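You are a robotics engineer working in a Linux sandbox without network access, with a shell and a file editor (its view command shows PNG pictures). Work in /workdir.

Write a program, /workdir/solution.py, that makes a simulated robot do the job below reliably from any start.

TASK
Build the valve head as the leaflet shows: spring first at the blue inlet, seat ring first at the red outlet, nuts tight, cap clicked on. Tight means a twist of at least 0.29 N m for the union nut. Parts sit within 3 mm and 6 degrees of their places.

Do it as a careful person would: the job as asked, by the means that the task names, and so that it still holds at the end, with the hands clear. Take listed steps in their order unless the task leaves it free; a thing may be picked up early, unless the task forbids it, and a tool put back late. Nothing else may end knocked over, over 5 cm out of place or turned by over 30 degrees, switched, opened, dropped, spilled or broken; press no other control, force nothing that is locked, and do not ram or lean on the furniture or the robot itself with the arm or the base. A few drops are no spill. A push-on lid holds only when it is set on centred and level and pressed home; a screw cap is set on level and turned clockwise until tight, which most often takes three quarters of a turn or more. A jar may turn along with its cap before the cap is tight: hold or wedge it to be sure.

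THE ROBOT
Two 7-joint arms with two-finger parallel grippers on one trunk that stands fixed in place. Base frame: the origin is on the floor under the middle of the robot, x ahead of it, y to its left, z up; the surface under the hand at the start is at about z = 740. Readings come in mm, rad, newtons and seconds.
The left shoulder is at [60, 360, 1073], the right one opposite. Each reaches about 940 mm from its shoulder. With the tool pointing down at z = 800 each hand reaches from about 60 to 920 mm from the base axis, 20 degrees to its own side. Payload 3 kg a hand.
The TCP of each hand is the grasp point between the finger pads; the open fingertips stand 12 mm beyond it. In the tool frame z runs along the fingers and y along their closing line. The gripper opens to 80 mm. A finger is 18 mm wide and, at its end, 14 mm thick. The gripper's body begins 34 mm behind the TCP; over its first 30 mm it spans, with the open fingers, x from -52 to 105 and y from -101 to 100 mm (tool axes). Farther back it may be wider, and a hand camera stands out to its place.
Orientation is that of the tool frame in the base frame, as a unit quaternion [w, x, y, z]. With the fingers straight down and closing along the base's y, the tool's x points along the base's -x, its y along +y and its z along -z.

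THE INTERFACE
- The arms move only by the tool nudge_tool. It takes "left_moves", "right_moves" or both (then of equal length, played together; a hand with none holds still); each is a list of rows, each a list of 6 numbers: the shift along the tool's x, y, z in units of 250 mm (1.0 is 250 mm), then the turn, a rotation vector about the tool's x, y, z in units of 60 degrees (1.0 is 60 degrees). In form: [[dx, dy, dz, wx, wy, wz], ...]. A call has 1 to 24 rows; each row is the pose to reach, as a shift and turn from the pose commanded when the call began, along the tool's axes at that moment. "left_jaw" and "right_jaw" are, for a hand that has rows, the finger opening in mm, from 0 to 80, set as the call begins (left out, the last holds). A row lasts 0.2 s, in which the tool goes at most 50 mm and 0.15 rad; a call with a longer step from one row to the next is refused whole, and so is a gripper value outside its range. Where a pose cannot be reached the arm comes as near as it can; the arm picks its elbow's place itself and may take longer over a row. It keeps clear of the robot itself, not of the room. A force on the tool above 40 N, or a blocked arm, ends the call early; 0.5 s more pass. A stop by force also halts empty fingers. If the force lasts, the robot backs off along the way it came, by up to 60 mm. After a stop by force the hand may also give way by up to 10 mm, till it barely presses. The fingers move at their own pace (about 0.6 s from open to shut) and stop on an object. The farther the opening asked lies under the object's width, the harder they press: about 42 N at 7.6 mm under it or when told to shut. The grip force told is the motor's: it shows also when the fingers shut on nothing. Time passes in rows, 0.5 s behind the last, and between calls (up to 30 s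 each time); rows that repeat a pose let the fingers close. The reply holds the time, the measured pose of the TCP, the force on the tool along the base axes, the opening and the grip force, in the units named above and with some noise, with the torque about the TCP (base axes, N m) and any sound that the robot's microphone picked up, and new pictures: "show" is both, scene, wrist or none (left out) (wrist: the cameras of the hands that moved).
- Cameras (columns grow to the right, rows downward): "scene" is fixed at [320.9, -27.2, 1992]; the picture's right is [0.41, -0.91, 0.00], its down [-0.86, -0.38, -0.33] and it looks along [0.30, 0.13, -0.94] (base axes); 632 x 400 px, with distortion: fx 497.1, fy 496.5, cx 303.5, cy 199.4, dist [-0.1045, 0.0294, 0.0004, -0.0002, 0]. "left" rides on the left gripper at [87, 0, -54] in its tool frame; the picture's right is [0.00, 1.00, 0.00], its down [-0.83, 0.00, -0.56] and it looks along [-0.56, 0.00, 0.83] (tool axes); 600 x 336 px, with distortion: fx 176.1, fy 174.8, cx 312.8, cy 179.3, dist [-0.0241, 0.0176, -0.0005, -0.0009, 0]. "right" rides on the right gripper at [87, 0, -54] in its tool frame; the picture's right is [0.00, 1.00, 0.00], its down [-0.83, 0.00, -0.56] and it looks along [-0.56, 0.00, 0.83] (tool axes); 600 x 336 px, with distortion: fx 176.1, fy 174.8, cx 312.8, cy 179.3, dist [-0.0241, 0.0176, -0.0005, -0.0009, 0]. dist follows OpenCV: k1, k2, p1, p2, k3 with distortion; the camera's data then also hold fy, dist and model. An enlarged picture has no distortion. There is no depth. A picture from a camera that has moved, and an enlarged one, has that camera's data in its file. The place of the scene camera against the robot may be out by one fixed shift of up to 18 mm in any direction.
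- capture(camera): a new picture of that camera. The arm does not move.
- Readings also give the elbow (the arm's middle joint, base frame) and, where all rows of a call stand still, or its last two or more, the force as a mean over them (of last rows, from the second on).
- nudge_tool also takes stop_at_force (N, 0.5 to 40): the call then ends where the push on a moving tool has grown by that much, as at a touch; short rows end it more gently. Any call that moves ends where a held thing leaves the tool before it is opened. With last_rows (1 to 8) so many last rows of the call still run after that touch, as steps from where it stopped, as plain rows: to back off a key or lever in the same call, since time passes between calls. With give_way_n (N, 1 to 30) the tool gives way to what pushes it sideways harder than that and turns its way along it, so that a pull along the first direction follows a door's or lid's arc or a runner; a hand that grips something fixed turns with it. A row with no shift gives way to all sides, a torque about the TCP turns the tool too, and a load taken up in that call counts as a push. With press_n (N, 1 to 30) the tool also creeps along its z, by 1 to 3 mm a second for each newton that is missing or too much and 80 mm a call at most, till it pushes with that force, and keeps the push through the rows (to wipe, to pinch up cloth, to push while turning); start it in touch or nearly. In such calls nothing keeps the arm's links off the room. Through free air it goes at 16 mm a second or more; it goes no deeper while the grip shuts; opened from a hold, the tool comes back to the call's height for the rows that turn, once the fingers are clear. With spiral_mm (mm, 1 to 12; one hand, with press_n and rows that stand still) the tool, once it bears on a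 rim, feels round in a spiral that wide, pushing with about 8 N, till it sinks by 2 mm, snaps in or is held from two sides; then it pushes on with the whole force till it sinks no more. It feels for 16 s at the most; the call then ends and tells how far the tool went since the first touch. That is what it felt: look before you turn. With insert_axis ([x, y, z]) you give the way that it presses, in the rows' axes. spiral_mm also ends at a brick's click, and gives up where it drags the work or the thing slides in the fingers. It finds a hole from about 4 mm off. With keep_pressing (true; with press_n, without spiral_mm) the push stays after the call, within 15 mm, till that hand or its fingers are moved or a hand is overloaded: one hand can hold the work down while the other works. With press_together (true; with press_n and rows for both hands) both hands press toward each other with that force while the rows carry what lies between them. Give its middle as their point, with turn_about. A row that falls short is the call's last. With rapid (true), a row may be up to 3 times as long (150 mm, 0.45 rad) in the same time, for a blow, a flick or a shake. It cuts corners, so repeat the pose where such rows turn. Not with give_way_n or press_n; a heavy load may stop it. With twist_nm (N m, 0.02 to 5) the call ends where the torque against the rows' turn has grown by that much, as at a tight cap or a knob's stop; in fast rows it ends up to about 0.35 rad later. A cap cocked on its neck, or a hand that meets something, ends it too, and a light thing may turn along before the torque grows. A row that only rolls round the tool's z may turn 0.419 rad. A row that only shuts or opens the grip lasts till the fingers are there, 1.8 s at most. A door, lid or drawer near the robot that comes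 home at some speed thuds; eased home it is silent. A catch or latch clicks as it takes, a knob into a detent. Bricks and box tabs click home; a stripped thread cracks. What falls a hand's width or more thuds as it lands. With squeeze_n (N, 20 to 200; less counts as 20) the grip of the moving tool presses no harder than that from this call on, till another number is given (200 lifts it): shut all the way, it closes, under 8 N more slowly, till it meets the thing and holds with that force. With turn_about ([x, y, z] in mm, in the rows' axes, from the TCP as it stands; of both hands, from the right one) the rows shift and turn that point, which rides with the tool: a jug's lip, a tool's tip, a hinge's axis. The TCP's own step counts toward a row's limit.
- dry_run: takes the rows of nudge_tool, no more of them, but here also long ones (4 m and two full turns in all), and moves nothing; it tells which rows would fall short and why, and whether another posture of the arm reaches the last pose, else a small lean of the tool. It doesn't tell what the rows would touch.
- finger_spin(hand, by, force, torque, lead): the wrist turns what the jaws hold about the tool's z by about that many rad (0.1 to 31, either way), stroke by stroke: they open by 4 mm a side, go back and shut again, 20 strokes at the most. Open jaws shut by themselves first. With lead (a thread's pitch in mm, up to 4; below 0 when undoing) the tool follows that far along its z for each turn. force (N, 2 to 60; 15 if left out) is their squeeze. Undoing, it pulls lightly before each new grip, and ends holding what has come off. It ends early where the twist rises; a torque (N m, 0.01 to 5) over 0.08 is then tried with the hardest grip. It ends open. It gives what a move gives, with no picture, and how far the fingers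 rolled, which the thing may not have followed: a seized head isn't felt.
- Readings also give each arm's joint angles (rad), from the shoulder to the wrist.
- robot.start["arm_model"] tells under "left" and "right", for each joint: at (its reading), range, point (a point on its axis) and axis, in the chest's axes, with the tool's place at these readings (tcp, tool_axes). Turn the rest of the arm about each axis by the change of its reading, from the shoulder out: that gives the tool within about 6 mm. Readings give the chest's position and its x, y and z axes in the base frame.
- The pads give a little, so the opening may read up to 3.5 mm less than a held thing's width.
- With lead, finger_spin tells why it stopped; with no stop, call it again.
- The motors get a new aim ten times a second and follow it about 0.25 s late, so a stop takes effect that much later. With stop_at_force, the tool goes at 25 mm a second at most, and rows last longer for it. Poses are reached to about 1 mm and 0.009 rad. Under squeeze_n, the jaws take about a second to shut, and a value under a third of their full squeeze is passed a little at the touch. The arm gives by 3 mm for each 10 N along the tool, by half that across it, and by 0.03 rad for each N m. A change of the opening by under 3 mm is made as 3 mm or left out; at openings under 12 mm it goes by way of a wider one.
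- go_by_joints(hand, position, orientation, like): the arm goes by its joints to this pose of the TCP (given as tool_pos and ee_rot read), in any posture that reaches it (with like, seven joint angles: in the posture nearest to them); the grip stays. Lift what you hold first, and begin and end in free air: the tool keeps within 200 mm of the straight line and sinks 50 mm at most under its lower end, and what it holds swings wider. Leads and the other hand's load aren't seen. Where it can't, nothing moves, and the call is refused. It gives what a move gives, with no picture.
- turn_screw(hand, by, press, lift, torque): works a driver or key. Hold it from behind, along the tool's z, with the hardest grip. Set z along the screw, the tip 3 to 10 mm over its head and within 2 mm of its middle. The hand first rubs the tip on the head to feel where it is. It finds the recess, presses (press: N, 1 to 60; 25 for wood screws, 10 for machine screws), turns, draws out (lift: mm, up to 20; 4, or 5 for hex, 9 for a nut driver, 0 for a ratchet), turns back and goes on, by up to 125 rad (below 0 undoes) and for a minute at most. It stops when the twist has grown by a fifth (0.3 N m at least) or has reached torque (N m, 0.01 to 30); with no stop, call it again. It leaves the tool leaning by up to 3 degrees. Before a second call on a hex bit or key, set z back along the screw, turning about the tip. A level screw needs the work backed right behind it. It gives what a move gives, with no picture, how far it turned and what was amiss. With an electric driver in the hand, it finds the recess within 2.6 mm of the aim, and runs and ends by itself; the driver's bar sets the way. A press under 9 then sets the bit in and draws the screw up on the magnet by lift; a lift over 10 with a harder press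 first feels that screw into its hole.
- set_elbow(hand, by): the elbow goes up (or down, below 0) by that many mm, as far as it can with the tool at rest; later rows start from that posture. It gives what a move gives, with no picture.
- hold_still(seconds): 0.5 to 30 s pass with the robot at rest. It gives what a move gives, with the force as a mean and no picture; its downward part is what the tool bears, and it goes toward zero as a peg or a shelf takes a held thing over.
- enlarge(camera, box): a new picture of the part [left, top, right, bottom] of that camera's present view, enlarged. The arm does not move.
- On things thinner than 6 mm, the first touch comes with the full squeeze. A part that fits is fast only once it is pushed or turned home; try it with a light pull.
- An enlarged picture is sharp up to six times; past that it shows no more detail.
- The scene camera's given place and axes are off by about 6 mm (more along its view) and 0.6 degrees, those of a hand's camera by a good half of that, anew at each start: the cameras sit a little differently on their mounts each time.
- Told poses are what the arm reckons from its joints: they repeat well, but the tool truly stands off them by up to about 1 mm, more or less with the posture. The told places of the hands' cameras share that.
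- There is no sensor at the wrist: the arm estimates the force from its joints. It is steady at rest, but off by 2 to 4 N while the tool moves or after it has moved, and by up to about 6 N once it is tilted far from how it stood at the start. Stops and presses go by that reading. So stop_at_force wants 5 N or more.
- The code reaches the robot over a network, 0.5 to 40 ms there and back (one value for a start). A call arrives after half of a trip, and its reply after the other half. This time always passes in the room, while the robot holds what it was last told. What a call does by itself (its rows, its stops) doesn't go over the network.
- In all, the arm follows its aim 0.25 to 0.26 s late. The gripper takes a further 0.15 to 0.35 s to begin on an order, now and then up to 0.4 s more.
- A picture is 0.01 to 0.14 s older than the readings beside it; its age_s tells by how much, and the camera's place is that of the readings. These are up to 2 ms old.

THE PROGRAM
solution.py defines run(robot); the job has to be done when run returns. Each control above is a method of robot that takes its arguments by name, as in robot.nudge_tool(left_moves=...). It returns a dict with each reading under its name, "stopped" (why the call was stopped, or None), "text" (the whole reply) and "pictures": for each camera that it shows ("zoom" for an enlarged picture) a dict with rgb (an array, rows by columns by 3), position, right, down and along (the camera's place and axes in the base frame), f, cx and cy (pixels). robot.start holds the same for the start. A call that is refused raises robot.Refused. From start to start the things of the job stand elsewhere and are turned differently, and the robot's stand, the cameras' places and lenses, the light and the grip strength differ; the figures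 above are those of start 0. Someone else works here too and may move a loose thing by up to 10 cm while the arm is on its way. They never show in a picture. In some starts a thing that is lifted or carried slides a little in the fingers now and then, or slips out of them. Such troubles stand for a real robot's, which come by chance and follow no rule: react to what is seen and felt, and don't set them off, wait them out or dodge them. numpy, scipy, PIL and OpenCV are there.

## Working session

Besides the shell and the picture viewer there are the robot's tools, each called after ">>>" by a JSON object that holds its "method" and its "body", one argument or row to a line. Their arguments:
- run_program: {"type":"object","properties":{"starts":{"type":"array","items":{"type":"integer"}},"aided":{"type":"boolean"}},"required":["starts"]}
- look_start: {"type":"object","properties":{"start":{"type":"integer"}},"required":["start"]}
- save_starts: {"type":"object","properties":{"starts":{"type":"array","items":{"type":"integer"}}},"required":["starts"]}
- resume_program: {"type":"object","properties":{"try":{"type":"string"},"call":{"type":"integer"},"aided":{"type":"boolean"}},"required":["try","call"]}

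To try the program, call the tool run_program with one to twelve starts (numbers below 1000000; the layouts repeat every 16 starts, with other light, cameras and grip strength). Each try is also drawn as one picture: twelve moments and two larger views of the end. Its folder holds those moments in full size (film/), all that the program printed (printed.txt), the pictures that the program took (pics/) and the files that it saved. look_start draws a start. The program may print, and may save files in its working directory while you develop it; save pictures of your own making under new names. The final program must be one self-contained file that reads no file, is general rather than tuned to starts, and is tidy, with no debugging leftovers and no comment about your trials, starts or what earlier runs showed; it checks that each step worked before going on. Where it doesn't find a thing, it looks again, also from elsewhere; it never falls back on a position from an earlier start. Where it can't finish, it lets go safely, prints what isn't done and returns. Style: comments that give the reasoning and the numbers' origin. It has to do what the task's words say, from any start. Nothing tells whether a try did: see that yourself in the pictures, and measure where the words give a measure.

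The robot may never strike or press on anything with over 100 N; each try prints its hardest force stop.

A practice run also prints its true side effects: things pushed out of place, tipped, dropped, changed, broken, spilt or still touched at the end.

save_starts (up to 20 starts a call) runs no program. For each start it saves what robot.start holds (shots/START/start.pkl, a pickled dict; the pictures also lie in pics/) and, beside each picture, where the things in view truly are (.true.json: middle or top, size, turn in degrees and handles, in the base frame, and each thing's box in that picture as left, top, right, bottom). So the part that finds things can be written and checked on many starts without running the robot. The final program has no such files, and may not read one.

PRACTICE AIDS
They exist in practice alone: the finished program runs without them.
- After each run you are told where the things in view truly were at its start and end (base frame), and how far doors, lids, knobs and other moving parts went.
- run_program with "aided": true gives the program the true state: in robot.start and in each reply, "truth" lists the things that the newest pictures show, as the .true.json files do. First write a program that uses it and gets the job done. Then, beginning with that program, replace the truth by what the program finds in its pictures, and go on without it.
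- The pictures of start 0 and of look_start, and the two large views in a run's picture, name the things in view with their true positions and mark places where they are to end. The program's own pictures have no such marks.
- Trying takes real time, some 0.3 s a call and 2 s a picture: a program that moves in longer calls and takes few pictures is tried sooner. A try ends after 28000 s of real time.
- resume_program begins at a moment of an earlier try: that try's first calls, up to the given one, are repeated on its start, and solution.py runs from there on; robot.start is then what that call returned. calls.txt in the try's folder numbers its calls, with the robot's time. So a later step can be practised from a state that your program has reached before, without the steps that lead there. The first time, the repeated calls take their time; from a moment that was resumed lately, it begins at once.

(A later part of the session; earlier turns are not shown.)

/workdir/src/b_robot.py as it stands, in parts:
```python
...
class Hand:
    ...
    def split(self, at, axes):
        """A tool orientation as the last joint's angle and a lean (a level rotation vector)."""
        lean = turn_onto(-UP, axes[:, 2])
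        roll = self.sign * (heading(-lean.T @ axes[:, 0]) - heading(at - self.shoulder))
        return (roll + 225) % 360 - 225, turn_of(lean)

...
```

>>> {"method": "run_program", "body": {
  "starts": [1,2,3,5],
  "aided": true
}}

```text
start 1: the program ran to its end; ended at 2210 s after 1687 calls; force stops 0; side effects: none; picture: runs/024_start1/film.png
truly, at the start (base frame, mm): valve head body middle [496.0, 26.0, 773.0], turned -62.0 degrees; valve spring middle [642.0, 172.0, 750.0], turned 107.0 degrees; valve ball middle [657.0, 90.0, 751.0], turned -81.0 degrees; seat ring middle [618.0, 228.0, 746.0], turned -106.0 degrees; red gasket middle [734.0, 125.0, 756.0], turned -83.0 degrees; seat ring middle [563.0, 338.0, 746.0], turned -16.0 degrees; valve ball middle [596.0, 62.0, 751.0], turned -143.0 degrees; valve spring middle [481.0, 297.0, 750.0], turned -110.0 degrees; red gasket middle [733.0, -6.0, 752.0], turned -72.0 degrees; barbed hose tail middle [717.0, 194.0, 762.0], turned 69.0 degrees; filling nozzle middle [693.0, 257.0, 767.0], turned -171.0 degrees; union nut middle [501.0, 415.0, 749.0], turned -171.0 degrees; union nut middle [666.0, 441.0, 749.0], turned 3.0 degrees; nozzle cap middle [624.0, 351.0, 750.0], turned -9.0 degrees; coil nut middle [642.0, -207.0, 746.0], turned -90.0 degrees; coil nut middle [717.0, -207.0, 746.0], turned -90.0 degrees
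truly, at the end (base frame, mm): valve head body middle [495.0, 27.0, 773.0], turned -62.0 degrees; valve spring middle [466.0, 65.0, 764.0], turned 74.0 degrees; valve ball middle [511.0, -17.0, 773.0], turned -83.0 degrees; seat ring middle [511.0, -17.0, 760.0], turned -136.0 degrees; red gasket middle [511.0, -17.0, 802.0], turned -116.0 degrees; seat ring middle [466.0, 64.0, 793.0], turned -39.0 degrees; valve ball middle [466.0, 65.0, 781.0], turned -85.0 degrees; valve spring middle [511.0, -16.0, 789.0], turned -108.0 degrees; red gasket middle [467.0, 64.0, 802.0], turned -78.0 degrees; barbed hose tail middle [468.0, 64.0, 827.0], turned 67.0 degrees; filling nozzle middle [511.0, -16.0, 831.0], turned -174.0 degrees; union nut middle [511.0, -17.0, 807.0], turned -139.0 degrees; union nut middle [467.0, 64.0, 813.0], turned -68.0 degrees; nozzle cap middle [624.0, 351.0, 750.0], turned -9.0 degrees; coil nut middle [567.0, -207.0, 746.0], turned -90.0 degrees; coil nut middle [642.0, -207.0, 746.0], turned -90.0 degrees
the hose tail did not go into the blue port; trying again
the hose tail did not go into the blue port; trying again
the hose tail did not go into the blue port; trying again
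the nozzle did not go into the red port; trying again
the nozzle did not go into the red port; trying again
the nozzle did not go into the red port; trying again
the nozzle did not go into the red port; trying again
the union nut did not go into the blue port; trying again
the union nut slipped out of the fingers; trying again
no union nut is to be seen; trying again
no union nut is to be seen; trying again
no union nut is to be seen; trying again
no union nut is to be seen; trying again
no union nut is to be seen; trying again
no union nut is to be seen; trying again
no union nut is to be seen; trying again
no union nut is to be seen; trying again
no union nut is to be seen; trying again
no union nut is to be seen; trying again
Giving up: the union nut could not be brought to the blue port.
Not done: union nut at the blue port, cap at the red port

start 2: the program ran to its end; ended at 633 s after 506 calls; force stops 0; side effects: head tail is still touched; picture: runs/024_start2/film.png
truly, at the start (base frame, mm): valve head body middle [574.0, 56.0, 773.0], turned -116.0 degrees; valve spring middle [434.0, 72.0, 750.0], turned 17.0 degrees; valve ball middle [601.0, 333.0, 751.0], turned 6.0 degrees; seat ring middle [611.0, 210.0, 746.0], turned -80.0 degrees; red gasket middle [735.0, 116.0, 756.0], turned -76.0 degrees; seat ring middle [670.0, 285.0, 746.0], turned -76.0 degrees; valve ball middle [766.0, 287.0, 751.0], turned -7.0 degrees; valve spring middle [508.0, 204.0, 750.0], turned -90.0 degrees; red gasket middle [736.0, 23.0, 756.0], turned -98.0 degrees; barbed hose tail middle [707.0, 208.0, 762.0], turned -104.0 degrees; filling nozzle middle [803.0, 399.0, 767.0], turned -13.0 degrees; union nut middle [450.0, 289.0, 749.0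], turned 91.0 degrees; union nut middle [548.0, 428.0, 749.0], turned -156.0 degrees; nozzle cap middle [725.0, 355.0, 750.0], turned -86.0 degrees; coil nut middle [567.0, -207.0, 746.0], turned -90.0 degrees; coil nut middle [642.0, -207.0, 746.0], turned -90.0 degrees
truly, at the end (base frame, mm): valve head body middle [574.0, 56.0, 773.0], turned -116.0 degrees; valve spring middle [548.0, 17.0, 789.0], turned -19.0 degrees; valve ball middle [587.0, 100.0, 781.0], turned 1.0 degrees; seat ring middle [548.0, 17.0, 760.0], turned -91.0 degrees; red gasket middle [588.0, 100.0, 802.0], turned -130.0 degrees; seat ring middle [588.0, 100.0, 793.0], turned -82.0 degrees; valve ball middle [548.0, 17.0, 773.0], turned -93.0 degrees; valve spring middle [587.0, 100.0, 764.0], turned 174.0 degrees; red gasket middle [547.0, 17.0, 802.0], turned 19.0 degrees; barbed hose tail middle [398.0, 340.0, 1028.0], turned 7.0 degrees; filling nozzle middle [803.0, 399.0, 767.0], turned -13.0 degrees; union nut middle [450.0, 289.0, 749.0], turned 91.0 degrees; union nut middle [548.0, 428.0, 749.0], turned -156.0 degrees; nozzle cap middle [725.0, 355.0, 750.0], turned -86.0 degrees; coil nut middle [567.0, -207.0, 746.0], turned -90.0 degrees; coil nut middle [642.0, -207.0, 746.0], turned -90.0 degrees
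the arm was stopped on its way; trying again
the gasket slipped out of the fingers; trying again
the hose tail did not go into the blue port; trying again
the hose tail did not go into the blue port; trying again
the hose tail did not go into the blue port; trying again
the hose tail did not go into the blue port; trying again
the hose tail did not go into the blue port; trying again
the hose tail did not go into the blue port; trying again
the hose tail did not go into the blue port; trying again
the hose tail did not go into the blue port; trying again
the hose tail did not go into the blue port; trying again
the hose tail did not go into the blue port; trying again
the hose tail did not go into the blue port; trying again
the hose tail did not go into the blue port; trying again
Giving up: the hose tail could not be brought to the blue port.
Not done: hose tail at the blue port, nozzle at the red port, union nut at the red port, union nut at the blue port, cap at the red port

start 3: the program ran to its end; ended at 1296 s after 969 calls; force stops 0; side effects: head nut1 is still touched; picture: runs/024_start3/film.png
truly, at the start (base frame, mm): valve head body middle [638.0, 78.0, 773.0], turned 84.0 degrees; valve spring middle [728.0, 258.0, 750.0], turned -128.0 degrees; valve ball middle [671.0, 252.0, 751.0], turned -76.0 degrees; seat ring middle [712.0, 189.0, 746.0], turned -3.0 degrees; red gasket middle [788.0, 174.0, 756.0], turned -89.0 degrees; seat ring middle [652.0, 316.0, 746.0], turned 164.0 degrees; valve ball middle [683.0, -28.0, 751.0], turned -92.0 degrees; valve spring middle [575.0, 325.0, 750.0], turned 53.0 degrees; red gasket middle [784.0, 98.0, 756.0], turned -85.0 degrees; barbed hose tail middle [838.0, 271.0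, 762.0], turned 82.0 degrees; filling nozzle middle [798.0, 363.0, 767.0], turned 157.0 degrees; union nut middle [502.0, 359.0, 749.0], turned 161.0 degrees; union nut middle [669.0, 459.0, 749.0], turned -18.0 degrees; nozzle cap middle [775.0, 427.0, 750.0], turned -80.0 degrees; coil nut middle [617.0, -157.0, 746.0], turned -90.0 degrees
truly, at the end (base frame, mm): valve head body middle [636.0, 78.0, 773.0], turned 84.0 degrees; valve spring middle [640.0, 32.0, 764.0], turned 152.0 degrees; valve ball middle [648.0, 123.0, 773.0], turned -79.0 degrees; seat ring middle [648.0, 123.0, 760.0], turned -9.0 degrees; red gasket middle [648.0, 124.0, 802.0], turned -143.0 degrees; seat ring middle [639.0, 32.0, 793.0], turned 160.0 degrees; valve spring middle [648.0, 124.0, 789.0], turned 25.0 degrees; red gasket middle [639.0, 32.0, 802.0], turned -141.0 degrees; barbed hose tail middle [640.0, 32.0, 827.0], turned -23.0 degrees; filling nozzle middle [648.0, 124.0, 831.0], turned 62.0 degrees; union nut middle [648.0, 123.0, 813.0], turned -152.0 degrees; union nut middle [400.0, 340.0, 1024.0], turned -113.0 degrees; nozzle cap middle [775.0, 427.0, 750.0], turned -80.0 degrees; coil nut middle [617.0, -157.0, 746.0], turned -90.0 degrees; blue valve middle [742.0, -317.0, 773.0], turned -90.0 degrees
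the ball has slid in the fingers; trying again
the fingers did not close on the nozzle as they should; trying again
the nozzle is no longer where it was; trying again
the union nut did not go into the red port; trying again
the union nut slipped out of the fingers; trying again
the red port is no longer where it was; trying again
the red port is no longer where it was; trying again
the union nut has slid in the fingers; trying again
the fingers met something above the union nut; trying again
the red port is no longer where it was; trying again
the red port is no longer where it was; trying again
the red port is no longer where it was; trying again
the red port is no longer where it was; trying again
the red port is no longer where it was; trying again
Giving up: the union nut could not be brought to the red port.
Not done: union nut at the red port, union nut at the blue port, cap at the red port

start 5: the program ran to its end; ended at 971 s after 649 calls; force stops 0; side effects: none; picture: runs/024_start5/film.png
truly, at the start (base frame, mm): valve head body middle [555.0, -24.0, 773.0], turned 3.0 degrees; valve spring middle [601.0, 164.0, 750.0], turned -54.0 degrees; valve ball middle [446.0, 29.0, 751.0], turned 71.0 degrees; seat ring middle [512.0, 86.0, 746.0], turned -95.0 degrees; red gasket middle [737.0, 112.0, 756.0], turned -90.0 degrees; seat ring middle [634.0, 284.0, 746.0], turned -102.0 degrees; valve ball middle [802.0, 96.0, 751.0], turned 47.0 degrees; valve spring middle [571.0, 297.0, 750.0], turned 77.0 degrees; red gasket middle [723.0, 52.0, 755.0], turned -91.0 degrees; barbed hose tail middle [756.0, 225.0, 762.0], turned 159.0 degrees; filling nozzle middle [744.0, 306.0, 767.0], turned -110.0 degrees; union nut middle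 [557.0, 414.0, 749.0], turned -90.0 degrees; union nut middle [672.0, 420.0, 749.0], turned -90.0 degrees; nozzle cap middle [725.0, 436.0, 750.0], turned -95.0 degrees; coil nut middle [567.0, -207.0, 746.0], turned -90.0 degrees; coil nut middle [642.0, -207.0, 746.0], turned -90.0 degrees
truly, at the end (base frame, mm): valve head body middle [555.0, -24.0, 773.0], turned 2.0 degrees; valve spring middle [510.0, -33.0, 764.0], turned -22.0 degrees; valve ball middle [510.0, -33.0, 781.0], turned -117.0 degrees; seat ring middle [601.0, -29.0, 760.0], turned 140.0 degrees; red gasket middle [601.0, -29.0, 802.0], turned 160.0 degrees; seat ring middle [510.0, -33.0, 793.0], turned 46.0 degrees; valve spring middle [602.0, -29.0, 789.0], turned -83.0 degrees; red gasket middle [509.0, -33.0, 802.0], turned -31.0 degrees; barbed hose tail middle [509.0, -33.0, 827.0], turned -59.0 degrees; filling nozzle middle [602.0, -29.0, 831.0], turned 91.0 degrees; union nut middle [602.0, -29.0, 807.0], turned -93.0 degrees; union nut middle [510.0, -33.0, 807.0], turned -114.0 degrees; nozzle cap middle [602.0, -29.0, 853.0], turned 27.0 degrees; coil nut middle [567.0, -207.0, 746.0], turned -90.0 degrees; coil nut middle [642.0, -207.0, 746.0], turned -90.0 degrees; blue valve middle [692.0, -367.0, 773.0], turned -90.0 degrees
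the fingers did not close on the gasket as they should; trying again
the nozzle did not go into the red port; trying again
The valve head is built.
```

```bash
cd /workdir && grep -h "TRUTH KEYS" runs/024_start2/log.txt | head -1 | cut -c1-500; tail -qn1 runs/024_start*/log.txt; grep -c leant runs/024_start*/log.txt; awk '/> fit .*hose tail/{f=1} f' runs/024_start2/log.txt | head -44 | cut -c1-190 | sed 's/ el \[[^]]*\]//'
```

```text
TRUTH KEYS {'name': 'valve head body', 'centre': [574.0, 56.0, 773.0], 'size': [148.0, 68.0, 66.0], 'yaw': -116.0, 'tilt': 0, 'foot_top_z': [740.0, 806.0]}
elbow max 409.1 calls 1687 real 900.8521726131439 cpu 86.54938882
elbow max 414.0 calls 506 real 271.35553646087646 cpu 35.293305253
elbow max 413.1 calls 969 real 544.3143348693848 cpu 54.052569562
elbow max 403.9 calls 649 real 483.51066732406616 cpu 33.033399093
runs/024_start1/log.txt:0
runs/024_start2/log.txt:0
runs/024_start3/log.txt:0
runs/024_start5/log.txt:0
> fit ['hose tail blue'] call 374 real 193
> pick ['hose tail'] call 374 real 193
> locate ['hose tail'] call 374 real 193
> plan [] call 374 real 193
  grip left [708.0, 207.0, 774.0] yaw -110 pitch 0
    mv l t=496.6 n=9  p=[647.3, 131.0, 838.2] gap 45.4/0.1 F [-0.2, -0.3, -1.2] Tz 0.02 
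    mv tuck t=497.7 p=[647.4, 130.9, 838.6] 
    mv l t=499.8 n=8  p=[708.2, 206.8, 829.0] gap 45.4/0.1 F [-0.7, 0.7, -1.3] Tz -0.06 
    mv l t=500.7 n=2 {'left_jaw': 41.8} p=[708.2, 206.8, 829.0] gap 41.6/0.0 F [-0.7, 0.6, -1.3] Tz -0.05 
> examine [] call 378 real 195
  fit#91 [examine] hose tail at [708.0, 207.1, 762.5] tilt 0.0 score 0.67 col 1.00 | err [1.0, -0.9, 0.5] tilt 0
> plan [] call 379 real 195
  grip left [708.0, 207.1, 774.0] yaw -110 pitch 0
    mv l t=502.0 n=2  p=[708.2, 206.8, 829.0] gap 41.6/0.1 F [-0.8, 0.7, -1.2] Tz -0.05 
    mv l t=504.7 n=11 {'stop_at_force': 7.0} p=[707.8, 207.4, 781.2] gap 41.6/0.1 F [-0.4, 0.3, 0.0] Tz 0.1 
    mv l t=506.2 n=5 {'stop_at_force': 6} p=[707.7, 207.1, 773.7] gap 41.6/0.1 F [-0.2, 0.4, -0.5] Tz 0.24 
> close_on [] call 382 real 197
    mv l t=508.4 n=2 {'squeeze_n': 20, 'left_jaw': 0.0} p=[707.7, 206.7, 773.7] gap 20.2/18.5 F [0.3, -0.5, -1.0] Tz 0.05 
  fit#92 [close_on] hose tail at [708.0, 207.7, 762.5] tilt 0.2 score 0.65 col 1.00 | err [-0.0, -0.3, -0.5] tilt 0
  load [0.98, -0.03, 11.2] gap 20.2
> insert ['hose tail', 'blue'] call 384 real 198
    mv l t=509.4 n=2  p=[707.4, 207.0, 785.5] gap 20.2/18.5 F [1.1, -0.1, -0.4] Tz -0.01 
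    mv l t=511.7 n=9  p=[611.4, 121.3, 850.3] gap 20.2/18.3 F [1.0, -1.1, -0.2] Tz 0.04 
    mv l t=513.5 n=6  p=[587.6, 99.5, 881.7] gap 20.2/18.3 F [-0.4, 0.4, -1.5] Tz 0.04 
  fit#93 [check_load] hose tail at [588.2, 100.1, 870.7] tilt 0.9 score 0.59 col 0.84 | err [0.2, 0.1, -0.3] tilt 0
  load [0.84, 0.22, 11.02] True
  fit#94 [align] port at [588.4, 99.9, 773.0] tilt 0.0 score 0.67 col 0.00 
    mv l t=514.5 n=2  p=[587.6, 99.5, 881.7] gap 20.2/18.2 F [-0.3, 0.3, -1.7] Tz 0.03 
    mv l t=516.8 n=9 {'stop_at_force': 7.0} p=[588.0, 99.2, 842.6] gap 20.2/18.2 F [0.4, 0.2, -0.9] Tz 0.09 
  fit#95 [check_load] hose tail at [588.7, 99.5, 831.9] tilt 0.9 score 0.63 col 0.88 | err [0.7, -0.5, -0.1] tilt 0
  load [0.56, 0.47, 10.66] True
    mv l t=518.5 n=5 {'stop_at_force': 6} p=[588.1, 99.0, 838.4] gap 20.2/17.9 F [0.4, -0.4, 0.0] Tz 0.16 ['stopped in row 5 (left hand): the force on the tool chan
    mv l t=519.4 n=2 {'stop_at_force': 6} p=[588.2, 99.0, 838.3] gap 20.2/17.9 F [-0.9, 0.4, 4.7] Tz 0.18 
PRINT the hose tail did not go into the blue port; trying again
> insert ['hose tail', 'blue'] call 394 real 204
    mv l t=520.5 n=3  p=[587.7, 99.4, 880.7] gap 20.2/18.2 F [0.0, -0.1, -2.0] Tz -0.05 
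    mv l t=522.2 n=6  p=[587.9, 100.3, 881.3] gap 20.2/18.2 F [-0.2, 0.0, -2.2] Tz -0.04 
  fit#96 [check_load] hose tail at [588.6, 100.7, 870.5] tilt 1.0 score 0.59 col 0.90 | err [0.6, -0.3, 0.5] tilt 0
  load [0.69, 0.38, 10.83] True
  fit#97 [align] port at [588.4, 99.7, 773.0] tilt 0.0 score 0.66 col 0.00 
    mv l t=523.3 n=2  p=[587.9, 100.3, 881.0] gap 20.2/18.1 F [-0.1, 0.0, -2.2] Tz -0.04 
    mv l t=525.6 n=9 {'stop_at_force': 7.0} p=[587.9, 99.7, 841.6] gap 20.2/18.0 F [-0.1, -0.4, -0.7] Tz 0.03 
    mv l t=526.5 n=2  p=[587.9, 99.7, 841.8] gap 20.2/18.1 F [0.0, -0.3, -0.7] Tz 0.03 
    mv l t=527.5 n=2  p=[587.9, 99.8, 842.8] gap 20.2/18.6 F [0.1, -0.3, -0.7] Tz 0.01 
```

```bash
cd /workdir && awk '/> fit .*union nut red/{f=1} f' runs/024_start3/log.txt | head -48 | cut -c1-200 | sed 's/ el \[[^]]*\]//' | tail -32
```

```text
    mv l t=549.3 n=11 {'stop_at_force': 7.0} p=[503.2, 359.8, 770.9] gap 74.9/0.2 F [-2.0, 2.1, 0.4] Tz 0.07 
    mv l t=550.8 n=5 {'stop_at_force': 6} p=[503.0, 359.8, 763.7] gap 74.9/0.1 F [-2.0, 2.1, -0.4] Tz 0.04 
> close_on [] call 428 real 217
    mv l t=552.9 n=2 {'squeeze_n': 20, 'left_jaw': 0.0} p=[502.8, 359.8, 763.7] gap 53.6/19.5 F [-2.0, 2.0, -0.4] Tz 0.0 
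  fit#100 [close_on] union nut at [503.0, 359.3, 749.6] tilt 0.1 score 0.76 col 1.00 | err [0.0, 0.3, 0.6] tilt 0
  load [-0.52, 0.22, 14.1] gap 53.6
> insert ['union nut', 'red'] call 430 real 218
    mv l t=554.0 n=2  p=[503.1, 359.8, 774.0] gap 53.6/19.0 F [-1.8, 1.2, -3.0] Tz 0.02 
    mv l t=556.3 n=9  p=[585.8, 226.4, 773.9] gap 53.6/19.3 F [-0.9, 1.0, -0.8] Tz 0.1 
    mv l t=558.6 n=9  p=[641.3, 137.7, 891.7] gap 53.6/19.3 F [-2.7, 2.0, -1.0] Tz 0.2 
    mv l t=559.9 n=4  p=[649.8, 123.5, 903.6] gap 53.6/19.4 F [-1.6, 1.9, -2.1] Tz 0.12 
  fit#101 [check_load] union nut at [650.3, 122.6, 890.0] tilt 0.1 score 0.71 col 1.00 | err [0.3, -0.4, 1.0] tilt 0
  load [-0.89, -0.38, 13.64] True
  fit#102 [align] port at [650.6, 122.6, 773.6] tilt 0.0 score 0.68 col 0.00 
    mv l t=561.0 n=2  p=[649.8, 123.5, 903.7] gap 53.6/19.2 F [-1.8, 1.9, -2.2] Tz 0.13 
    mv l t=562.5 n=5 {'stop_at_force': 7.0} p=[650.3, 123.6, 884.7] gap 53.6/19.7 F [-1.4, 0.7, 0.3] Tz 0.06 
    mv l t=563.4 n=2  p=[650.3, 123.6, 884.2] gap 53.6/19.3 F [-1.2, 0.5, -0.2] Tz 0.08 
  fit#103 [check_load] union nut at [650.6, 123.3, 870.0] tilt 0.7 score 0.72 col 1.00 | err [0.6, 0.3, 1.0] tilt 0
  load [-0.47, 0.04, 14.18] True
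    mv l t=567.8 n=19 {'stop_at_force': 7.0} p=[650.4, 123.4, 833.1] gap 53.6/19.2 F [-0.7, 0.9, 0.0] Tz 0.22 
    mv l t=568.7 n=2  p=[649.9, 122.7, 832.6] gap 53.6/19.1 F [-0.3, 1.3, -0.8] Tz 0.18 
    mv l t=570.1 n=4 {'stop_at_force': 6} p=[649.9, 122.6, 828.3] gap 53.6/19.5 F [-1.0, 1.4, -0.4] Tz 0.07 ['stopped in row 4 (left hand): the force on the tool changed by a
    mv l t=571.0 n=2 {'stop_at_force': 6} p=[649.9, 122.6, 828.3] gap 53.6/20.0 F [-1.6, 1.5, 2.7] Tz 0.08 
PRINT the union nut did not go into the red port; trying again
> insert ['union nut', 'red'] call 444 real 228
    mv l t=572.1 n=4  p=[649.5, 123.1, 880.5] gap 35.7/0.1 F [-0.4, 1.6, -1.7] Tz -0.02 ['stopped in row 3 (left hand): the held thing left the tool; the commanded pose is no
PRINT the union nut slipped out of the fingers; trying again
> pick ['union nut'] call 445 real 229
> locate ['union nut'] call 445 real 229
> survey [] call 445 real 229
    mv l t=574.5 n=9  p=[543.9, 241.4, 950.1] gap 0.0/10.8 F [-0.2, -1.1, -0.5] Tz 0.06 
    mv tuck t=575.8 p=[543.8, 241.6, 950.3] 
```

```bash
cd /workdir && cat > dev/ctx.sh <<'E'
#!/bin/bash
# ctx.sh run pattern before after [nth]
n=$(grep -n "$2" runs/$1/log.txt | sed -n "${5:-1}p" | cut -d: -f1)
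sed -n "$((n-$3)),$((n+$4))p" runs/$1/log.txt | sed 's/ el \[[^]]*\]//; s/ real [0-9]*//; s/stopped in row/row/; s/ (left hand)//; s/the force on the tool changed by.*/FORCE/; s/{.stop_at_force.: [0-9.]*}/feel/; s/^ *//' | cut -c1-175
E
chmod +x dev/ctx.sh; dev/ctx.sh 024_start2 "PRINT the arm was stopped" 14 10; echo; dev/ctx.sh 024_start3 "PRINT the ball has slid" 12 3; echo; dev/ctx.sh 024_start3 "PRINT the fingers did not close on the nozzle" 12 10; for s in 1 2 3; do grep "el \[" runs/024_start$s/log.txt | sed 's/.*t=\([0-9.]*\).* p=\(\[[^]]*\]\).* el \[\([^]]*\)\].*/\3 t=\1 \2/' | sort -k2 -n -r | head -3; done
```

```text
fit#65 [examine] gasket at [736.6, 22.1, 754.8] tilt 4.2 score 0.86 col 1.00 | err [0.6, -0.9, -1.2] tilt 5
> plan [] call 232
grip left [736.6, 22.1, 765.1] yaw -70 pitch 0
mv l t=308.1 n=5  p=[736.6, 22.7, 831.7] gap 47.4/0.1 F [-1.5, 0.1, -1.3] Tz -0.03 
fit#66 [pick] gasket at [736.8, 22.3, 754.8] tilt 4.2 score 0.88 col 1.00 | err [0.8, -0.7, -1.2] tilt 5
mv l t=309.1 n=2  p=[737.1, 21.9, 831.9] gap 47.4/0.1 F [-1.8, 0.9, -0.8] Tz 0.0 
mv l t=312.2 n=13 feel p=[737.0, 22.0, 771.6] gap 47.4/0.1 F [-1.0, 0.5, -0.4] Tz -0.01 
mv l t=313.7 n=5 feel p=[736.9, 21.8, 764.8] gap 47.4/0.0 F [-1.1, 0.4, -0.3] Tz -0.02 
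> close_on [] call 237
mv l t=315.6 n=2 {'left_jaw': 25.0} p=[739.4, 22.9, 764.8] gap 26.2/5.7 F [6.2, 0.5, -1.2] Tz -0.16 
fit#67 [close_on] gasket at [738.9, 20.8, 754.8] tilt 6.9 score 0.39 col 1.00 | err [-0.1, -3.2, -2.2] tilt 12
load [-1.75, -1.28, 10.0] gap 26.2
> set_down [] call 239
mv l t=316.6 n=4  p=[736.9, 22.6, 811.5] gap 25.3/2.3 F [-0.7, -0.4, -1.1] Tz -0.06 ['row 3: the held thing left the tool; the commanded pose is now the measured one']
PRINT the arm was stopped on its way; trying again
> set_down [] call 240
mv l t=317.9 n=4  p=[736.8, 23.0, 864.7] gap 24.6/0.1 F [-0.2, -0.3, -1.1] Tz -0.14 
mv l t=319.2 n=4  p=[736.8, 23.0, 864.6] gap 24.6/0.1 F [-0.1, -0.1, -1.0] Tz -0.14 
PRINT the gasket slipped out of the fingers; trying again
> pick ['gasket'] call 242
> locate ['gasket'] call 242
> survey [] call 242
mv l t=321.8 n=9  p=[624.3, 149.8, 922.4] gap 24.6/0.0 F [0.1, -0.3, 0.0] Tz -0.17 
mv tuck t=322.8 p=[624.6, 150.1, 923.1] 
mv l t=325.1 n=9  p=[512.3, 275.6, 981.2] gap 24.6/0.1 F [0.2, -1.1, -0.3] Tz -0.07 

mv l t=177.9 n=11 feel p=[684.5, -28.3, 766.8] gap 42.9/0.0 F [-1.5, 2.3, -1.4] Tz 0.27 
mv l t=179.4 n=5 feel p=[684.3, -27.9, 759.9] gap 42.9/0.0 F [-0.8, 2.2, -0.4] Tz 0.07 
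> close_on [] call 133
mv l t=181.3 n=2 {'squeeze_n': 20, 'left_jaw': 0.0} p=[684.1, -28.2, 759.8] gap 20.5/17.0 F [-0.7, 1.8, -0.5] Tz 0.04 
fit#41 [close_on] ball at [684.1, -28.2, 751.6] tilt 0.0 score 0.91 col 0.67 | err [1.1, -0.2, 0.6] tilt 1
load [-0.03, -0.02, 8.2] gap 20.5
> insert ['ball', 'blue'] call 135
mv l t=182.6 n=3  p=[683.6, -28.4, 795.0] gap 20.5/17.8 F [-0.3, 0.1, -0.7] Tz 0.02 
mv l t=184.9 n=9  p=[658.4, 5.3, 835.7] gap 20.5/17.5 F [-1.6, 0.0, -0.2] Tz 0.08 
mv l t=187.2 n=9  p=[639.4, 31.7, 867.7] gap 20.5/17.7 F [-0.1, 0.0, -0.4] Tz 0.01 
fit#42 [check_load] ball at [640.0, 32.1, 858.7] tilt 0.0 score 0.80 col 0.89 | err [1.0, -0.9, -0.3] tilt 1
load [0.5, 0.53, 8.96] False
PRINT the ball has slid in the fingers; trying again
> set_down [] call 139
mv l t=188.2 n=2  p=[639.6, 31.6, 883.5] gap 20.5/18.1 F [-1.3, 1.2, 0.0] Tz 0.08 
mv l t=189.5 n=4  p=[639.6, 31.5, 883.3] gap 20.5/17.6 F [-1.3, 1.1, 0.0] Tz 0.09 

mv l t=430.2 n=5  p=[797.5, 362.9, 821.7] gap 28.9/0.1 F [-1.4, 0.5, 0.3] Tz 0.18 
mv l t=431.5 n=2 {'left_jaw': 40.2} p=[797.5, 362.9, 821.7] gap 39.9/0.0 F [-1.5, 0.5, 0.3] Tz 0.18 
> examine [] call 336
fit#91 [examine] nozzle at [798.6, 363.0, 767.6] tilt 0.0 score 0.84 col 1.00 | err [0.6, -0.0, 0.6] tilt 0
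> plan [] call 337
grip left [798.6, 363.0, 766.6] yaw -50 pitch 0
mv l t=432.8 n=2  p=[798.5, 362.9, 822.2] gap 39.9/0.0 F [-1.5, 0.6, 0.1] Tz 0.02 
mv l t=435.5 n=11 feel p=[798.4, 363.3, 774.2] gap 39.9/0.1 F [-0.6, 0.8, 1.8] Tz 0.0 
mv l t=437.0 n=5 feel p=[798.3, 363.0, 766.3] gap 39.9/0.1 F [-0.5, 1.5, 1.3] Tz -0.05 
> close_on [] call 340
mv l t=439.3 n=2 {'squeeze_n': 20, 'left_jaw': 0.0} p=[798.3, 363.0, 766.2] gap 0.0/21.1 F [-0.5, 1.4, 1.1] Tz -0.04 
mv l t=440.6 n=2 {'left_jaw': 40.2} p=[798.3, 363.0, 766.2] gap 39.9/0.1 F [-0.6, 1.5, 1.3] Tz -0.05 
PRINT the fingers did not close on the nozzle as they should; trying again
> pick ['nozzle'] call 342
> locate ['nozzle'] call 342
> plan [] call 342
grip left [798.6, 363.0, 766.6] yaw -20 pitch 0
mv l t=442.3 n=4  p=[798.4, 362.8, 817.1] gap 39.9/0.1 F [-0.5, 1.7, -0.7] Tz 0.1 
mv l t=444.4 n=8  p=[798.2, 363.2, 821.3] gap 39.9/0.1 F [-0.5, 1.3, 0.1] Tz 0.15 
> examine [] call 344
fit#92 [examine] nozzle at [807.6, 356.4, 767.6] tilt 0.0 score 0.01 col 0.00 | err [92.6, -20.6, 0.6] tilt 0
PRINT the nozzle is no longer where it was; trying again
> pick ['nozzle'] call 345
-56.0, 409.0, 1374.0 t=1752.3 [399.7, 339.2, 1040.3]
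-55.0, 409.0, 1375.0 t=2014.1 [399.2, 339.9, 1040.0]
-55.0, 409.0, 1375.0 t=1493.1 [400.2, 340.6, 1040.3]
-53.0, 414.0, 1375.0 t=632.5 [399.8, 340.2, 1040.0]
13.0, 383.0, 1395.0 t=9.8 [452.1, 323.1, 1019.4]
100.0, 363.0, 1397.0 t=325.1 [512.3, 275.6, 981.2]
-5.0, 413.0, 1389.0 t=578.9 [437.6, 359.0, 1021.2]
-7.0, 398.0, 1390.0 t=746.1 [437.8, 360.7, 1020.8]
36.0, 395.0, 1397.0 t=1041.4 [440.5, 357.1, 959.4]
```

```bash
cd /workdir && awk '/> screw/{f=1} f' runs/024_start5/log.txt | sed 's/ el \[[^]]*\]//; s/ real [0-9]*//; s/stopped in row/row/; s/ (left hand)//; s/the force on the tool changed by.*/FORCE/; s/{.stop_at_force.: [0-9.]*}/feel/; s/^ *//; s/mv l //' > /tmp/s5.txt; n=$(grep -n "> inspect" /tmp/s5.txt | head -1 | cut -d: -f1); sed -n "1,12p;$((n-24)),$((n+3))p" /tmp/s5.txt | cut -c1-150; echo ...; tail -22 /tmp/s5.txt | cut -c1-170; grep -h "\[inspect\]" runs/024_start*/log.txt | sed 's/ at \[[^]]*\]//; s/.*inspect. //' | sort | cut -c1-100
```

```text
> screw ['red'] call 407
t=553.4 n=2  p=[577.3, -34.2, 879.5] gap 62.5/0.1 F [1.1, -1.4, -1.3] Tz -0.08 
t=555.8 n=9  p=[600.8, -29.2, 880.4] gap 62.5/0.0 F [-0.7, 0.1, -0.7] Tz 0.01 
t=556.7 n=2  p=[601.0, -29.7, 865.6] gap 62.5/0.0 F [-0.1, 0.1, 0.0] Tz 0.07 
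t=559.6 n=12 feel p=[601.2, -29.5, 825.7] gap 62.5/0.1 F [1.0, 0.3, 0.9] Tz 0.07 
t=560.6 n=2 {'left_jaw': 64.0} p=[601.2, -29.5, 825.8] gap 62.5/0.0 F [1.0, 0.2, 0.8] Tz 0.08 
t=561.9 n=2 {'squeeze_n': 60, 'left_jaw': 0.0} p=[600.9, -29.4, 825.7] gap 53.5/31.6 F [1.0, 0.1, 0.9] Tz 0.1 
t=565.3 n=14 {'twist_nm': 0.5} p=[600.9, -28.7, 825.3] gap 53.5/31.6 F [1.7, 0.9, -0.6] Tz 0.02 
t=566.2 n=2  p=[600.9, -28.7, 825.3] gap 53.5/32.1 F [1.6, 0.6, -0.6] Tz 0.02 
t=567.5 n=2 {'left_jaw': 64.0} p=[600.9, -28.7, 825.3] gap 64.5/0.1 F [1.3, 0.3, -0.5] Tz 0.06 
t=570.9 n=14 {'left_jaw': 64.0} p=[601.2, -29.2, 825.7] gap 64.5/0.0 F [-0.8, -1.2, -0.5] Tz 0.14 
t=572.7 n=2 {'squeeze_n': 60, 'left_jaw': 0.0} p=[601.2, -29.1, 825.8] gap 53.2/32.1 F [-0.9, -1.3, -0.4] Tz 0.12 
t=674.4 n=5  p=[600.9, -29.0, 825.6] gap 52.9/32.1 F [-1.6, 2.8, 8.0] Tz 0.09 
t=675.9 n=5  p=[601.0, -28.9, 825.5] gap 52.9/31.9 F [-1.6, 2.1, 8.1] Tz 0.11 
t=677.5 n=5  p=[601.0, -28.9, 825.4] gap 52.9/31.9 F [-1.9, 2.0, 8.1] Tz 0.06 
t=679.0 n=5  p=[601.0, -28.8, 825.4] gap 52.9/32.1 F [0.0, 2.7, 7.1] Tz 0.08 
t=680.5 n=5  p=[601.0, -28.9, 825.2] gap 52.9/32.2 F [-1.2, 1.5, 6.9] Tz 0.14 
t=682.1 n=5  p=[601.0, -28.9, 825.1] gap 52.9/32.0 F [-1.7, -1.1, 6.9] Tz 0.06 
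t=683.0 n=2  p=[601.0, -28.9, 825.1] gap 52.9/31.9 F [0.5, -2.6, 0.6] Tz 0.06 
t=684.4 n=2 {'left_jaw': 64.0} p=[601.0, -28.9, 825.1] gap 63.9/0.1 F [0.3, -2.5, 0.3] Tz 0.01 
t=687.7 n=14 {'left_jaw': 64.0} p=[601.3, -29.4, 825.5] gap 63.9/0.0 F [0.5, 1.1, -0.7] Tz 0.04 
t=689.5 n=2 {'squeeze_n': 60, 'left_jaw': 0.0} p=[601.1, -29.2, 825.5] gap 52.8/31.8 F [-0.6, 2.2, 0.0] Tz 0.03 
t=691.1 n=5  p=[601.2, -29.1, 825.4] gap 52.6/31.5 F [-2.0, 4.3, 6.7] Tz 0.1 
t=692.6 n=5  p=[601.1, -29.1, 825.3] gap 52.6/31.4 F [-2.5, 4.5, 6.6] Tz 0.08 
t=694.1 n=5  p=[601.1, -29.1, 825.3] gap 52.6/31.4 F [-3.8, 4.2, 6.3] Tz 0.05 
t=695.7 n=5  p=[601.1, -29.2, 825.2] gap 52.6/31.7 F [-4.3, 4.2, 5.6] Tz 0.18 
t=697.2 n=5  p=[601.4, -29.1, 825.0] gap 52.6/31.4 F [-2.1, 4.4, 5.3] Tz 0.07 
t=698.8 n=5  p=[601.3, -29.2, 824.8] gap 52.6/31.2 F [-3.2, 2.4, 4.8] Tz 0.07 
t=700.3 n=5  p=[601.3, -29.1, 824.7] gap 52.6/30.8 F [-2.1, 3.2, 4.8] Tz 0.05 
t=701.8 n=5  p=[601.5, -28.9, 824.6] gap 52.5/30.3 F [-2.6, 2.0, 5.0] Tz 0.19 
t=703.4 n=5  p=[601.6, -28.9, 824.4] gap 52.6/31.0 F [0.3, -0.6, 4.5] Tz 0.32 
t=704.9 n=5  p=[601.6, -29.0, 824.4] gap 52.6/31.2 F [-0.2, -1.3, 4.6] Tz 0.62 
t=706.5 n=5  p=[601.7, -29.1, 824.4] gap 53.1/32.4 F [-1.5, 0.7, 5.5] Tz 0.7 
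t=707.4 n=2  p=[601.7, -29.1, 824.4] gap 53.1/31.9 F [0.6, -0.6, 0.2] Tz 0.35 
t=708.7 n=2 {'left_jaw': 64.0} p=[601.7, -29.1, 824.4] gap 64.0/0.0 F [0.2, -0.4, 0.1] Tz 0.11 
t=710.5 n=6  p=[600.8, -29.1, 865.6] gap 64.0/0.0 F [0.4, -1.3, -2.0] Tz 0.07 
> inspect ['union nut red'] call 495
t=711.5 n=2  p=[600.6, -29.0, 879.9] gap 64.0/0.0 F [0.7, -0.3, -0.8] Tz 0.05 
mv tuck t=712.8 p=[600.6, -29.4, 879.8] 
t=715.2 n=9  p=[577.4, -34.2, 879.7] gap 64.0/0.1 F [1.2, -0.7, -1.0] Tz 0.12 
...
fit#118 [check_load] cap at [601.5, -30.0, 870.7] tilt 0.3 score 0.78 col 1.00 | err [-0.5, -1.0, -0.3] tilt 0
load [-0.27, 0.88, 7.56] True
t=945.5 n=9 feel p=[601.8, -29.2, 863.7] gap 18.1/19.7 F [-0.4, -1.3, 1.2] Tz -0.04 
t=946.6 n=2 {'left_jaw': 27.1} p=[601.8, -29.1, 863.7] gap 27.1/0.0 F [-0.4, -1.4, 1.2] Tz -0.04 
t=947.9 n=4  p=[601.7, -28.7, 877.5] gap 27.1/0.0 F [-0.1, 0.5, -1.2] Tz 0.11 
> click [] call 636
t=948.9 n=2  p=[601.8, -28.8, 880.0] gap 27.1/0.1 F [-0.4, 0.5, -0.8] Tz 0.02 
t=950.3 n=4  p=[600.5, -29.5, 887.2] gap 27.1/0.0 F [-0.2, -0.3, -0.4] Tz 0.11 
t=952.2 n=2 {'squeeze_n': 20, 'left_jaw': 0.0} p=[600.5, -29.5, 887.1] gap 0.0/13.2 F [-0.2, -0.3, -0.5] Tz 0.11 
t=954.6 n=9 feel p=[600.7, -29.8, 875.8] gap 0.0/13.5 F [-0.4, -0.2, 0.6] Tz 0.15 ['row 9: FORCE
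t=956.3 n=6  p=[600.6, -30.1, 874.7] gap 0.0/13.6 F [-4.8, 3.0, 11.9] Tz 0.09 ['heard: snap']
t=958.2 n=7  p=[600.8, -29.0, 890.3] gap 0.0/13.0 F [-0.2, -0.2, -1.0] Tz 0.01 
> inspect ['cap red'] call 642
t=959.8 n=5  p=[577.2, -34.5, 907.0] gap 0.0/13.3 F [2.0, -1.3, -2.2] Tz 0.04 
fit#119 [inspect] cap at [601.5, -29.4, 852.4] tilt 0.4 score 0.80 col 1.00 | err [-0.5, -0.4, -0.6] tilt 0
t=962.4 n=9  p=[555.7, 38.2, 949.1] gap 0.0/12.9 F [0.0, 0.0, -0.8] Tz 0.02 
t=964.7 n=9  p=[534.1, 111.6, 991.8] gap 0.0/13.2 F [-0.4, -0.5, -0.9] Tz 0.05 
mv tuck t=966.4 p=[534.4, 111.3, 991.7] 
t=968.7 n=9  p=[520.3, 160.0, 1020.4] gap 0.0/13.7 F [2.3, -0.7, -0.5] Tz -0.06 
t=970.6 n=7  p=[400.0, 339.9, 1039.5] gap 0.0/13.2 F [1.9, -0.6, -0.2] Tz 0.13 
PRINT The valve head is built. 
elbow max 403.9 calls 649.51066732406616 cpu 33.033399093
ball tilt 0.0 score 0.74 col 0.98 | err [-0.2, -1.7, -1.0] tilt 7
ball tilt 0.0 score 0.80 col 1.00 | err [-0.1, -0.8, 2.6] tilt 0
ball tilt 0.0 score 0.80 col 1.00 | err [2.2, 0.4, 9.3] tilt 9
ball tilt 0.0 score 0.85 col 1.00 | err [0.4, 0.4, 16.1] tilt 26
ball tilt 0.0 score 0.85 col 1.00 | err [1.2, -0.9, -1.4] tilt 3
ball tilt 0.0 score 0.87 col 1.00 | err [1.0, -0.5, 1.5] tilt 20
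ball tilt 0.0 score 0.90 col 1.00 | err [-2.9, -0.6, 14.4] tilt 4
ball tilt 0.0 score 0.93 col 1.00 | err [-0.4, -0.2, 5.2] tilt 62
cap tilt 0.4 score 0.80 col 1.00 | err [-0.5, -0.4, -0.6] tilt 0
gasket tilt 0.3 score 0.89 col 1.00 | err [0.8, -0.4, 0.5] tilt 0
gasket tilt 0.5 score 0.81 col 1.00 | err [0.7, -1.3, -0.2] tilt 179
gasket tilt 0.7 score 0.88 col 1.00 | err [-1.2, -1.7, -0.0] tilt 0
gasket tilt 0.8 score 0.87 col 1.00 | err [0.3, -0.4, -0.7] tilt 0
gasket tilt 1.6 score 0.88 col 1.00 | err [0.4, -0.6, -0.5] tilt 0
gasket tilt 11.1 score 0.83 col 1.00 | err [0.5, -3.3, -2.8] tilt 0
gasket tilt 2.0 score 0.75 col 1.00 | err [1.0, -0.4, 1.8] tilt 10
gasket tilt 3.2 score 0.78 col 1.00 | err [-2.2, -0.7, -1.6] tilt 0
hose tail tilt 0.3 score 0.78 col 1.00 | err [-1.2, -0.5, 0.5] tilt 0
hose tail tilt 0.4 score 0.78 col 1.00 | err [-0.5, -0.6, 0.3] tilt 0
hose tail tilt 1.2 score 0.74 col 1.00 | err [0.4, -0.5, 0.1] tilt 0
nozzle tilt 0.4 score 0.88 col 1.00 | err [0.7, -0.5, 1.4] tilt 0
nozzle tilt 0.6 score 0.85 col 1.00 | err [-0.5, -0.3, 1.2] tilt 0
nozzle tilt 0.8 score 0.89 col 1.00 | err [-0.5, -1.3, 1.3] tilt 0
seat ring tilt 0.3 score 0.84 col 0.00 | err [1.0, -0.1, 0.4] tilt 0
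seat ring tilt 1.1 score 0.86 col 0.83 | err [-0.9, -2.0, 0.4] tilt 3
seat ring tilt 1.9 score 0.86 col 1.00 | err [-0.5, -0.3, -5.2] tilt 1
seat ring tilt 2.7 score 0.70 col 0.00 | err [0.3, 0.4, -1.2] tilt 9
seat ring tilt 2.7 score 0.88 col 0.33 | err [0.6, -0.6, 0.7] tilt 2
seat ring tilt 3.6 score 0.84 col 0.00 | err [1.3, -0.8, -0.8] tilt 0
seat ring tilt 6.0 score 0.80 col 0.58 | err [0.5, -1.0, 0.5] tilt 2
seat ring tilt 7.6 score 0.80 col 0.00 | err [-1.1, -1.9, 0.9] tilt 0
spring tilt 0.7 score 0.54 col 1.00 | err [-1.2, -1.9, -0.8] tilt 2
spring tilt 1.2 score 0.57 col 1.00 | err [0.5, -1.1, -2.1] tilt 1
spring tilt 1.4 score 0.56 col 1.00 | err [0.8, 0.0, -1.5] tilt 1
spring tilt 1.6 score 0.54 col 1.00 | err [-0.7, -0.4, 1.0] tilt 3
spring tilt 1.6 score 0.54 col 1.00 | err [1.1, -1.5, -2.6] tilt 0
spring tilt 4.0 score 0.56 col 1.00 | err [0.2, -0.7, 1.6] tilt 0
spring tilt 4.1 score 0.56 col 1.00 | err [-1.1, -1.8, -0.3] tilt 0
spring tilt 5.1 score 0.60 col 1.00 | err [0.6, -0.3, -0.3] tilt 0
union nut tilt 0.5 score 0.78 col 1.00 | err [-1.3, -0.2, 0.4] tilt 0
union nut tilt 0.6 score 0.73 col 1.00 | err [-0.7, -0.7, 0.3] tilt 0
union nut tilt 0.7 score 0.74 col 1.00 | err [-0.7, -0.1, 0.3] tilt 0
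union nut tilt 0.7 score 0.78 col 1.00 | err [-0.7, -1.4, 0.1] tilt 0
union nut tilt 1.0 score 0.79 col 1.00 | err [-1.0, -0.2, 0.4] tilt 0
union nut tilt 1.0 score 0.81 col 1.00 | err [-0.8, -0.3, 0.9] tilt 0
```

```bash
cd /workdir && cat > dev/tiles.py <<'E'
# tiles.py out run:idx ...   (crops from the sheets)
import sys,cv2,numpy as np
T=[]
for a in sys.argv[1:]:
    r,ii=a.split(':')
    for i in map(int,ii.split(',')):
        im=cv2.imread(f'/workdir/runs/{r}/sheet{i//36}.jpg'); k=i%36
        T.append(im[k//6*300:k//6*300+300,k%6*300:k%6*300+300])
c=min(5,len(T)); T+=[T[0]*0]*(-len(T)%c)
cv2.imwrite('/tmp/t.jpg',np.vstack([np.hstack(T[i:i+c]) for i in range(0,len(T),c)]))
E
grep "\[inspect\] \(gasket\|seat ring\)" runs/024_start*/log.txt | cut -c10-150 | grep "tilt 11.1\|tilt 10$\|tilt 9$\|tilt 7.6\|tilt 3.2"; grep -h "gasket" runs/024_start[15]/log.txt | grep "fit#" | grep -v "check_load\|inspect" | cut -c1-130
```

```text
start1/log.txt:  fit#39 [inspect] seat ring at [510.9, -19.9, 760.9] tilt 7.6 score 0.80 col 0.00 | err [-1.1, -1.9, 0.9] tilt 0
start1/log.txt:  fit#85 [inspect] gasket at [511.5, -21.3, 799.2] tilt 11.1 score 0.83 col 1.00 | err [0.5, -3.3, -2.8] tilt 0
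start3/log.txt:  fit#76 [inspect] gasket at [640.0, 31.6, 805.8] tilt 2.0 score 0.75 col 1.00 | err [1.0, -0.4, 1.8] tilt 10
start5/log.txt:  fit#39 [inspect] seat ring at [601.3, -28.6, 769.8] tilt 2.7 score 0.70 col 0.00 | err [0.3, 0.4, -1.2] tilt 9
start5/log.txt:  fit#83 [inspect] gasket at [598.8, -29.7, 800.4] tilt 3.2 score 0.78 col 1.00 | err [-2.2, -0.7, -1.6] tilt 0
  fit#64 [examine] gasket at [731.7, -7.4, 752.1] tilt 13.1 score 0.90 col 1.00 | err [-1.3, -1.4, 0.1] tilt 13
  fit#65 [examine] gasket at [731.9, -7.8, 751.7] tilt 12.8 score 0.87 col 1.00 | err [-1.1, -1.8, -0.3] tilt 13
  fit#66 [pick] gasket at [731.9, -7.9, 751.7] tilt 12.8 score 0.87 col 1.00 | err [-1.1, -1.9, -0.3] tilt 13
  fit#67 [close_on] gasket at [731.7, -7.7, 751.7] tilt 13.2 score 0.42 col 1.00 | err [-2.3, -2.7, -1.3] tilt 15
  fit#69 [examine] gasket at [655.9, -6.4, 742.6] tilt 0.2 score 0.91 col 1.00 | err [-1.1, -1.4, 0.6] tilt 0
  fit#70 [examine] gasket at [655.8, -6.5, 742.5] tilt 0.1 score 0.89 col 1.00 | err [-1.2, -1.5, 0.5] tilt 0
  fit#71 [examine] gasket at [655.9, -6.9, 742.0] tilt 0.0 score 0.85 col 1.00 | err [-1.1, -1.9, 0.0] tilt 0
  fit#72 [pick] gasket at [656.1, -6.8, 742.0] tilt 0.0 score 0.89 col 1.00 | err [-0.9, -1.8, 0.0] tilt 0
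  fit#73 [close_on] gasket at [655.6, -7.3, 742.0] tilt 0.3 score 0.68 col 1.00 | err [-0.4, -1.3, 0.0] tilt 0
  fit#78 [examine] gasket at [733.7, 123.5, 756.4] tilt 0.1 score 0.90 col 1.00 | err [-0.3, -1.5, 0.4] tilt 0
  fit#79 [examine] gasket at [733.7, 123.4, 756.1] tilt 0.1 score 0.90 col 1.00 | err [-0.3, -1.6, 0.1] tilt 0
  fit#80 [pick] gasket at [733.7, 123.3, 756.1] tilt 0.1 score 0.90 col 1.00 | err [-0.3, -1.7, 0.1] tilt 0
  fit#81 [close_on] gasket at [733.4, 122.2, 756.1] tilt 0.3 score 0.76 col 1.00 | err [-0.6, -1.8, 0.1] tilt 0
  fit#65 [examine] gasket at [722.8, 51.3, 755.5] tilt 24.8 score 0.80 col 1.00 | err [-0.2, -0.7, 0.5] tilt 26
  fit#66 [examine] gasket at [722.8, 51.2, 755.4] tilt 25.0 score 0.85 col 1.00 | err [-0.2, -0.8, 0.4] tilt 26
  fit#67 [pick] gasket at [722.6, 51.1, 755.4] tilt 25.0 score 0.84 col 1.00 | err [-0.4, -0.9, 0.4] tilt 26
  fit#68 [examine] gasket at [731.7, 47.5, 756.2] tilt 0.2 score 0.90 col 1.00 | err [-0.3, -0.5, 0.2] tilt 0
  fit#69 [examine] gasket at [731.4, 47.4, 756.2] tilt 0.2 score 0.85 col 1.00 | err [-0.6, -0.6, 0.2] tilt 0
  fit#70 [pick] gasket at [731.2, 47.3, 756.2] tilt 0.2 score 0.93 col 1.00 | err [-0.8, -0.7, 0.2] tilt 0
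  fit#71 [close_on] gasket at [731.2, 46.8, 756.2] tilt 0.1 score 0.79 col 1.00 | err [-0.8, -0.2, 0.2] tilt 0
  fit#76 [examine] gasket at [736.5, 111.7, 756.0] tilt 0.1 score 0.90 col 1.00 | err [-0.5, -0.3, 0.0] tilt 0
  fit#77 [examine] gasket at [736.1, 111.8, 756.9] tilt 0.6 score 0.88 col 1.00 | err [-0.9, -0.2, 0.9] tilt 0
  fit#78 [pick] gasket at [736.1, 112.3, 756.9] tilt 0.6 score 0.93 col 1.00 | err [-0.9, 0.3, 0.9] tilt 0
  fit#79 [close_on] gasket at [735.4, 112.4, 756.9] tilt 0.2 score 0.79 col 1.00 | err [-0.6, 0.4, 0.9] tilt 1
```

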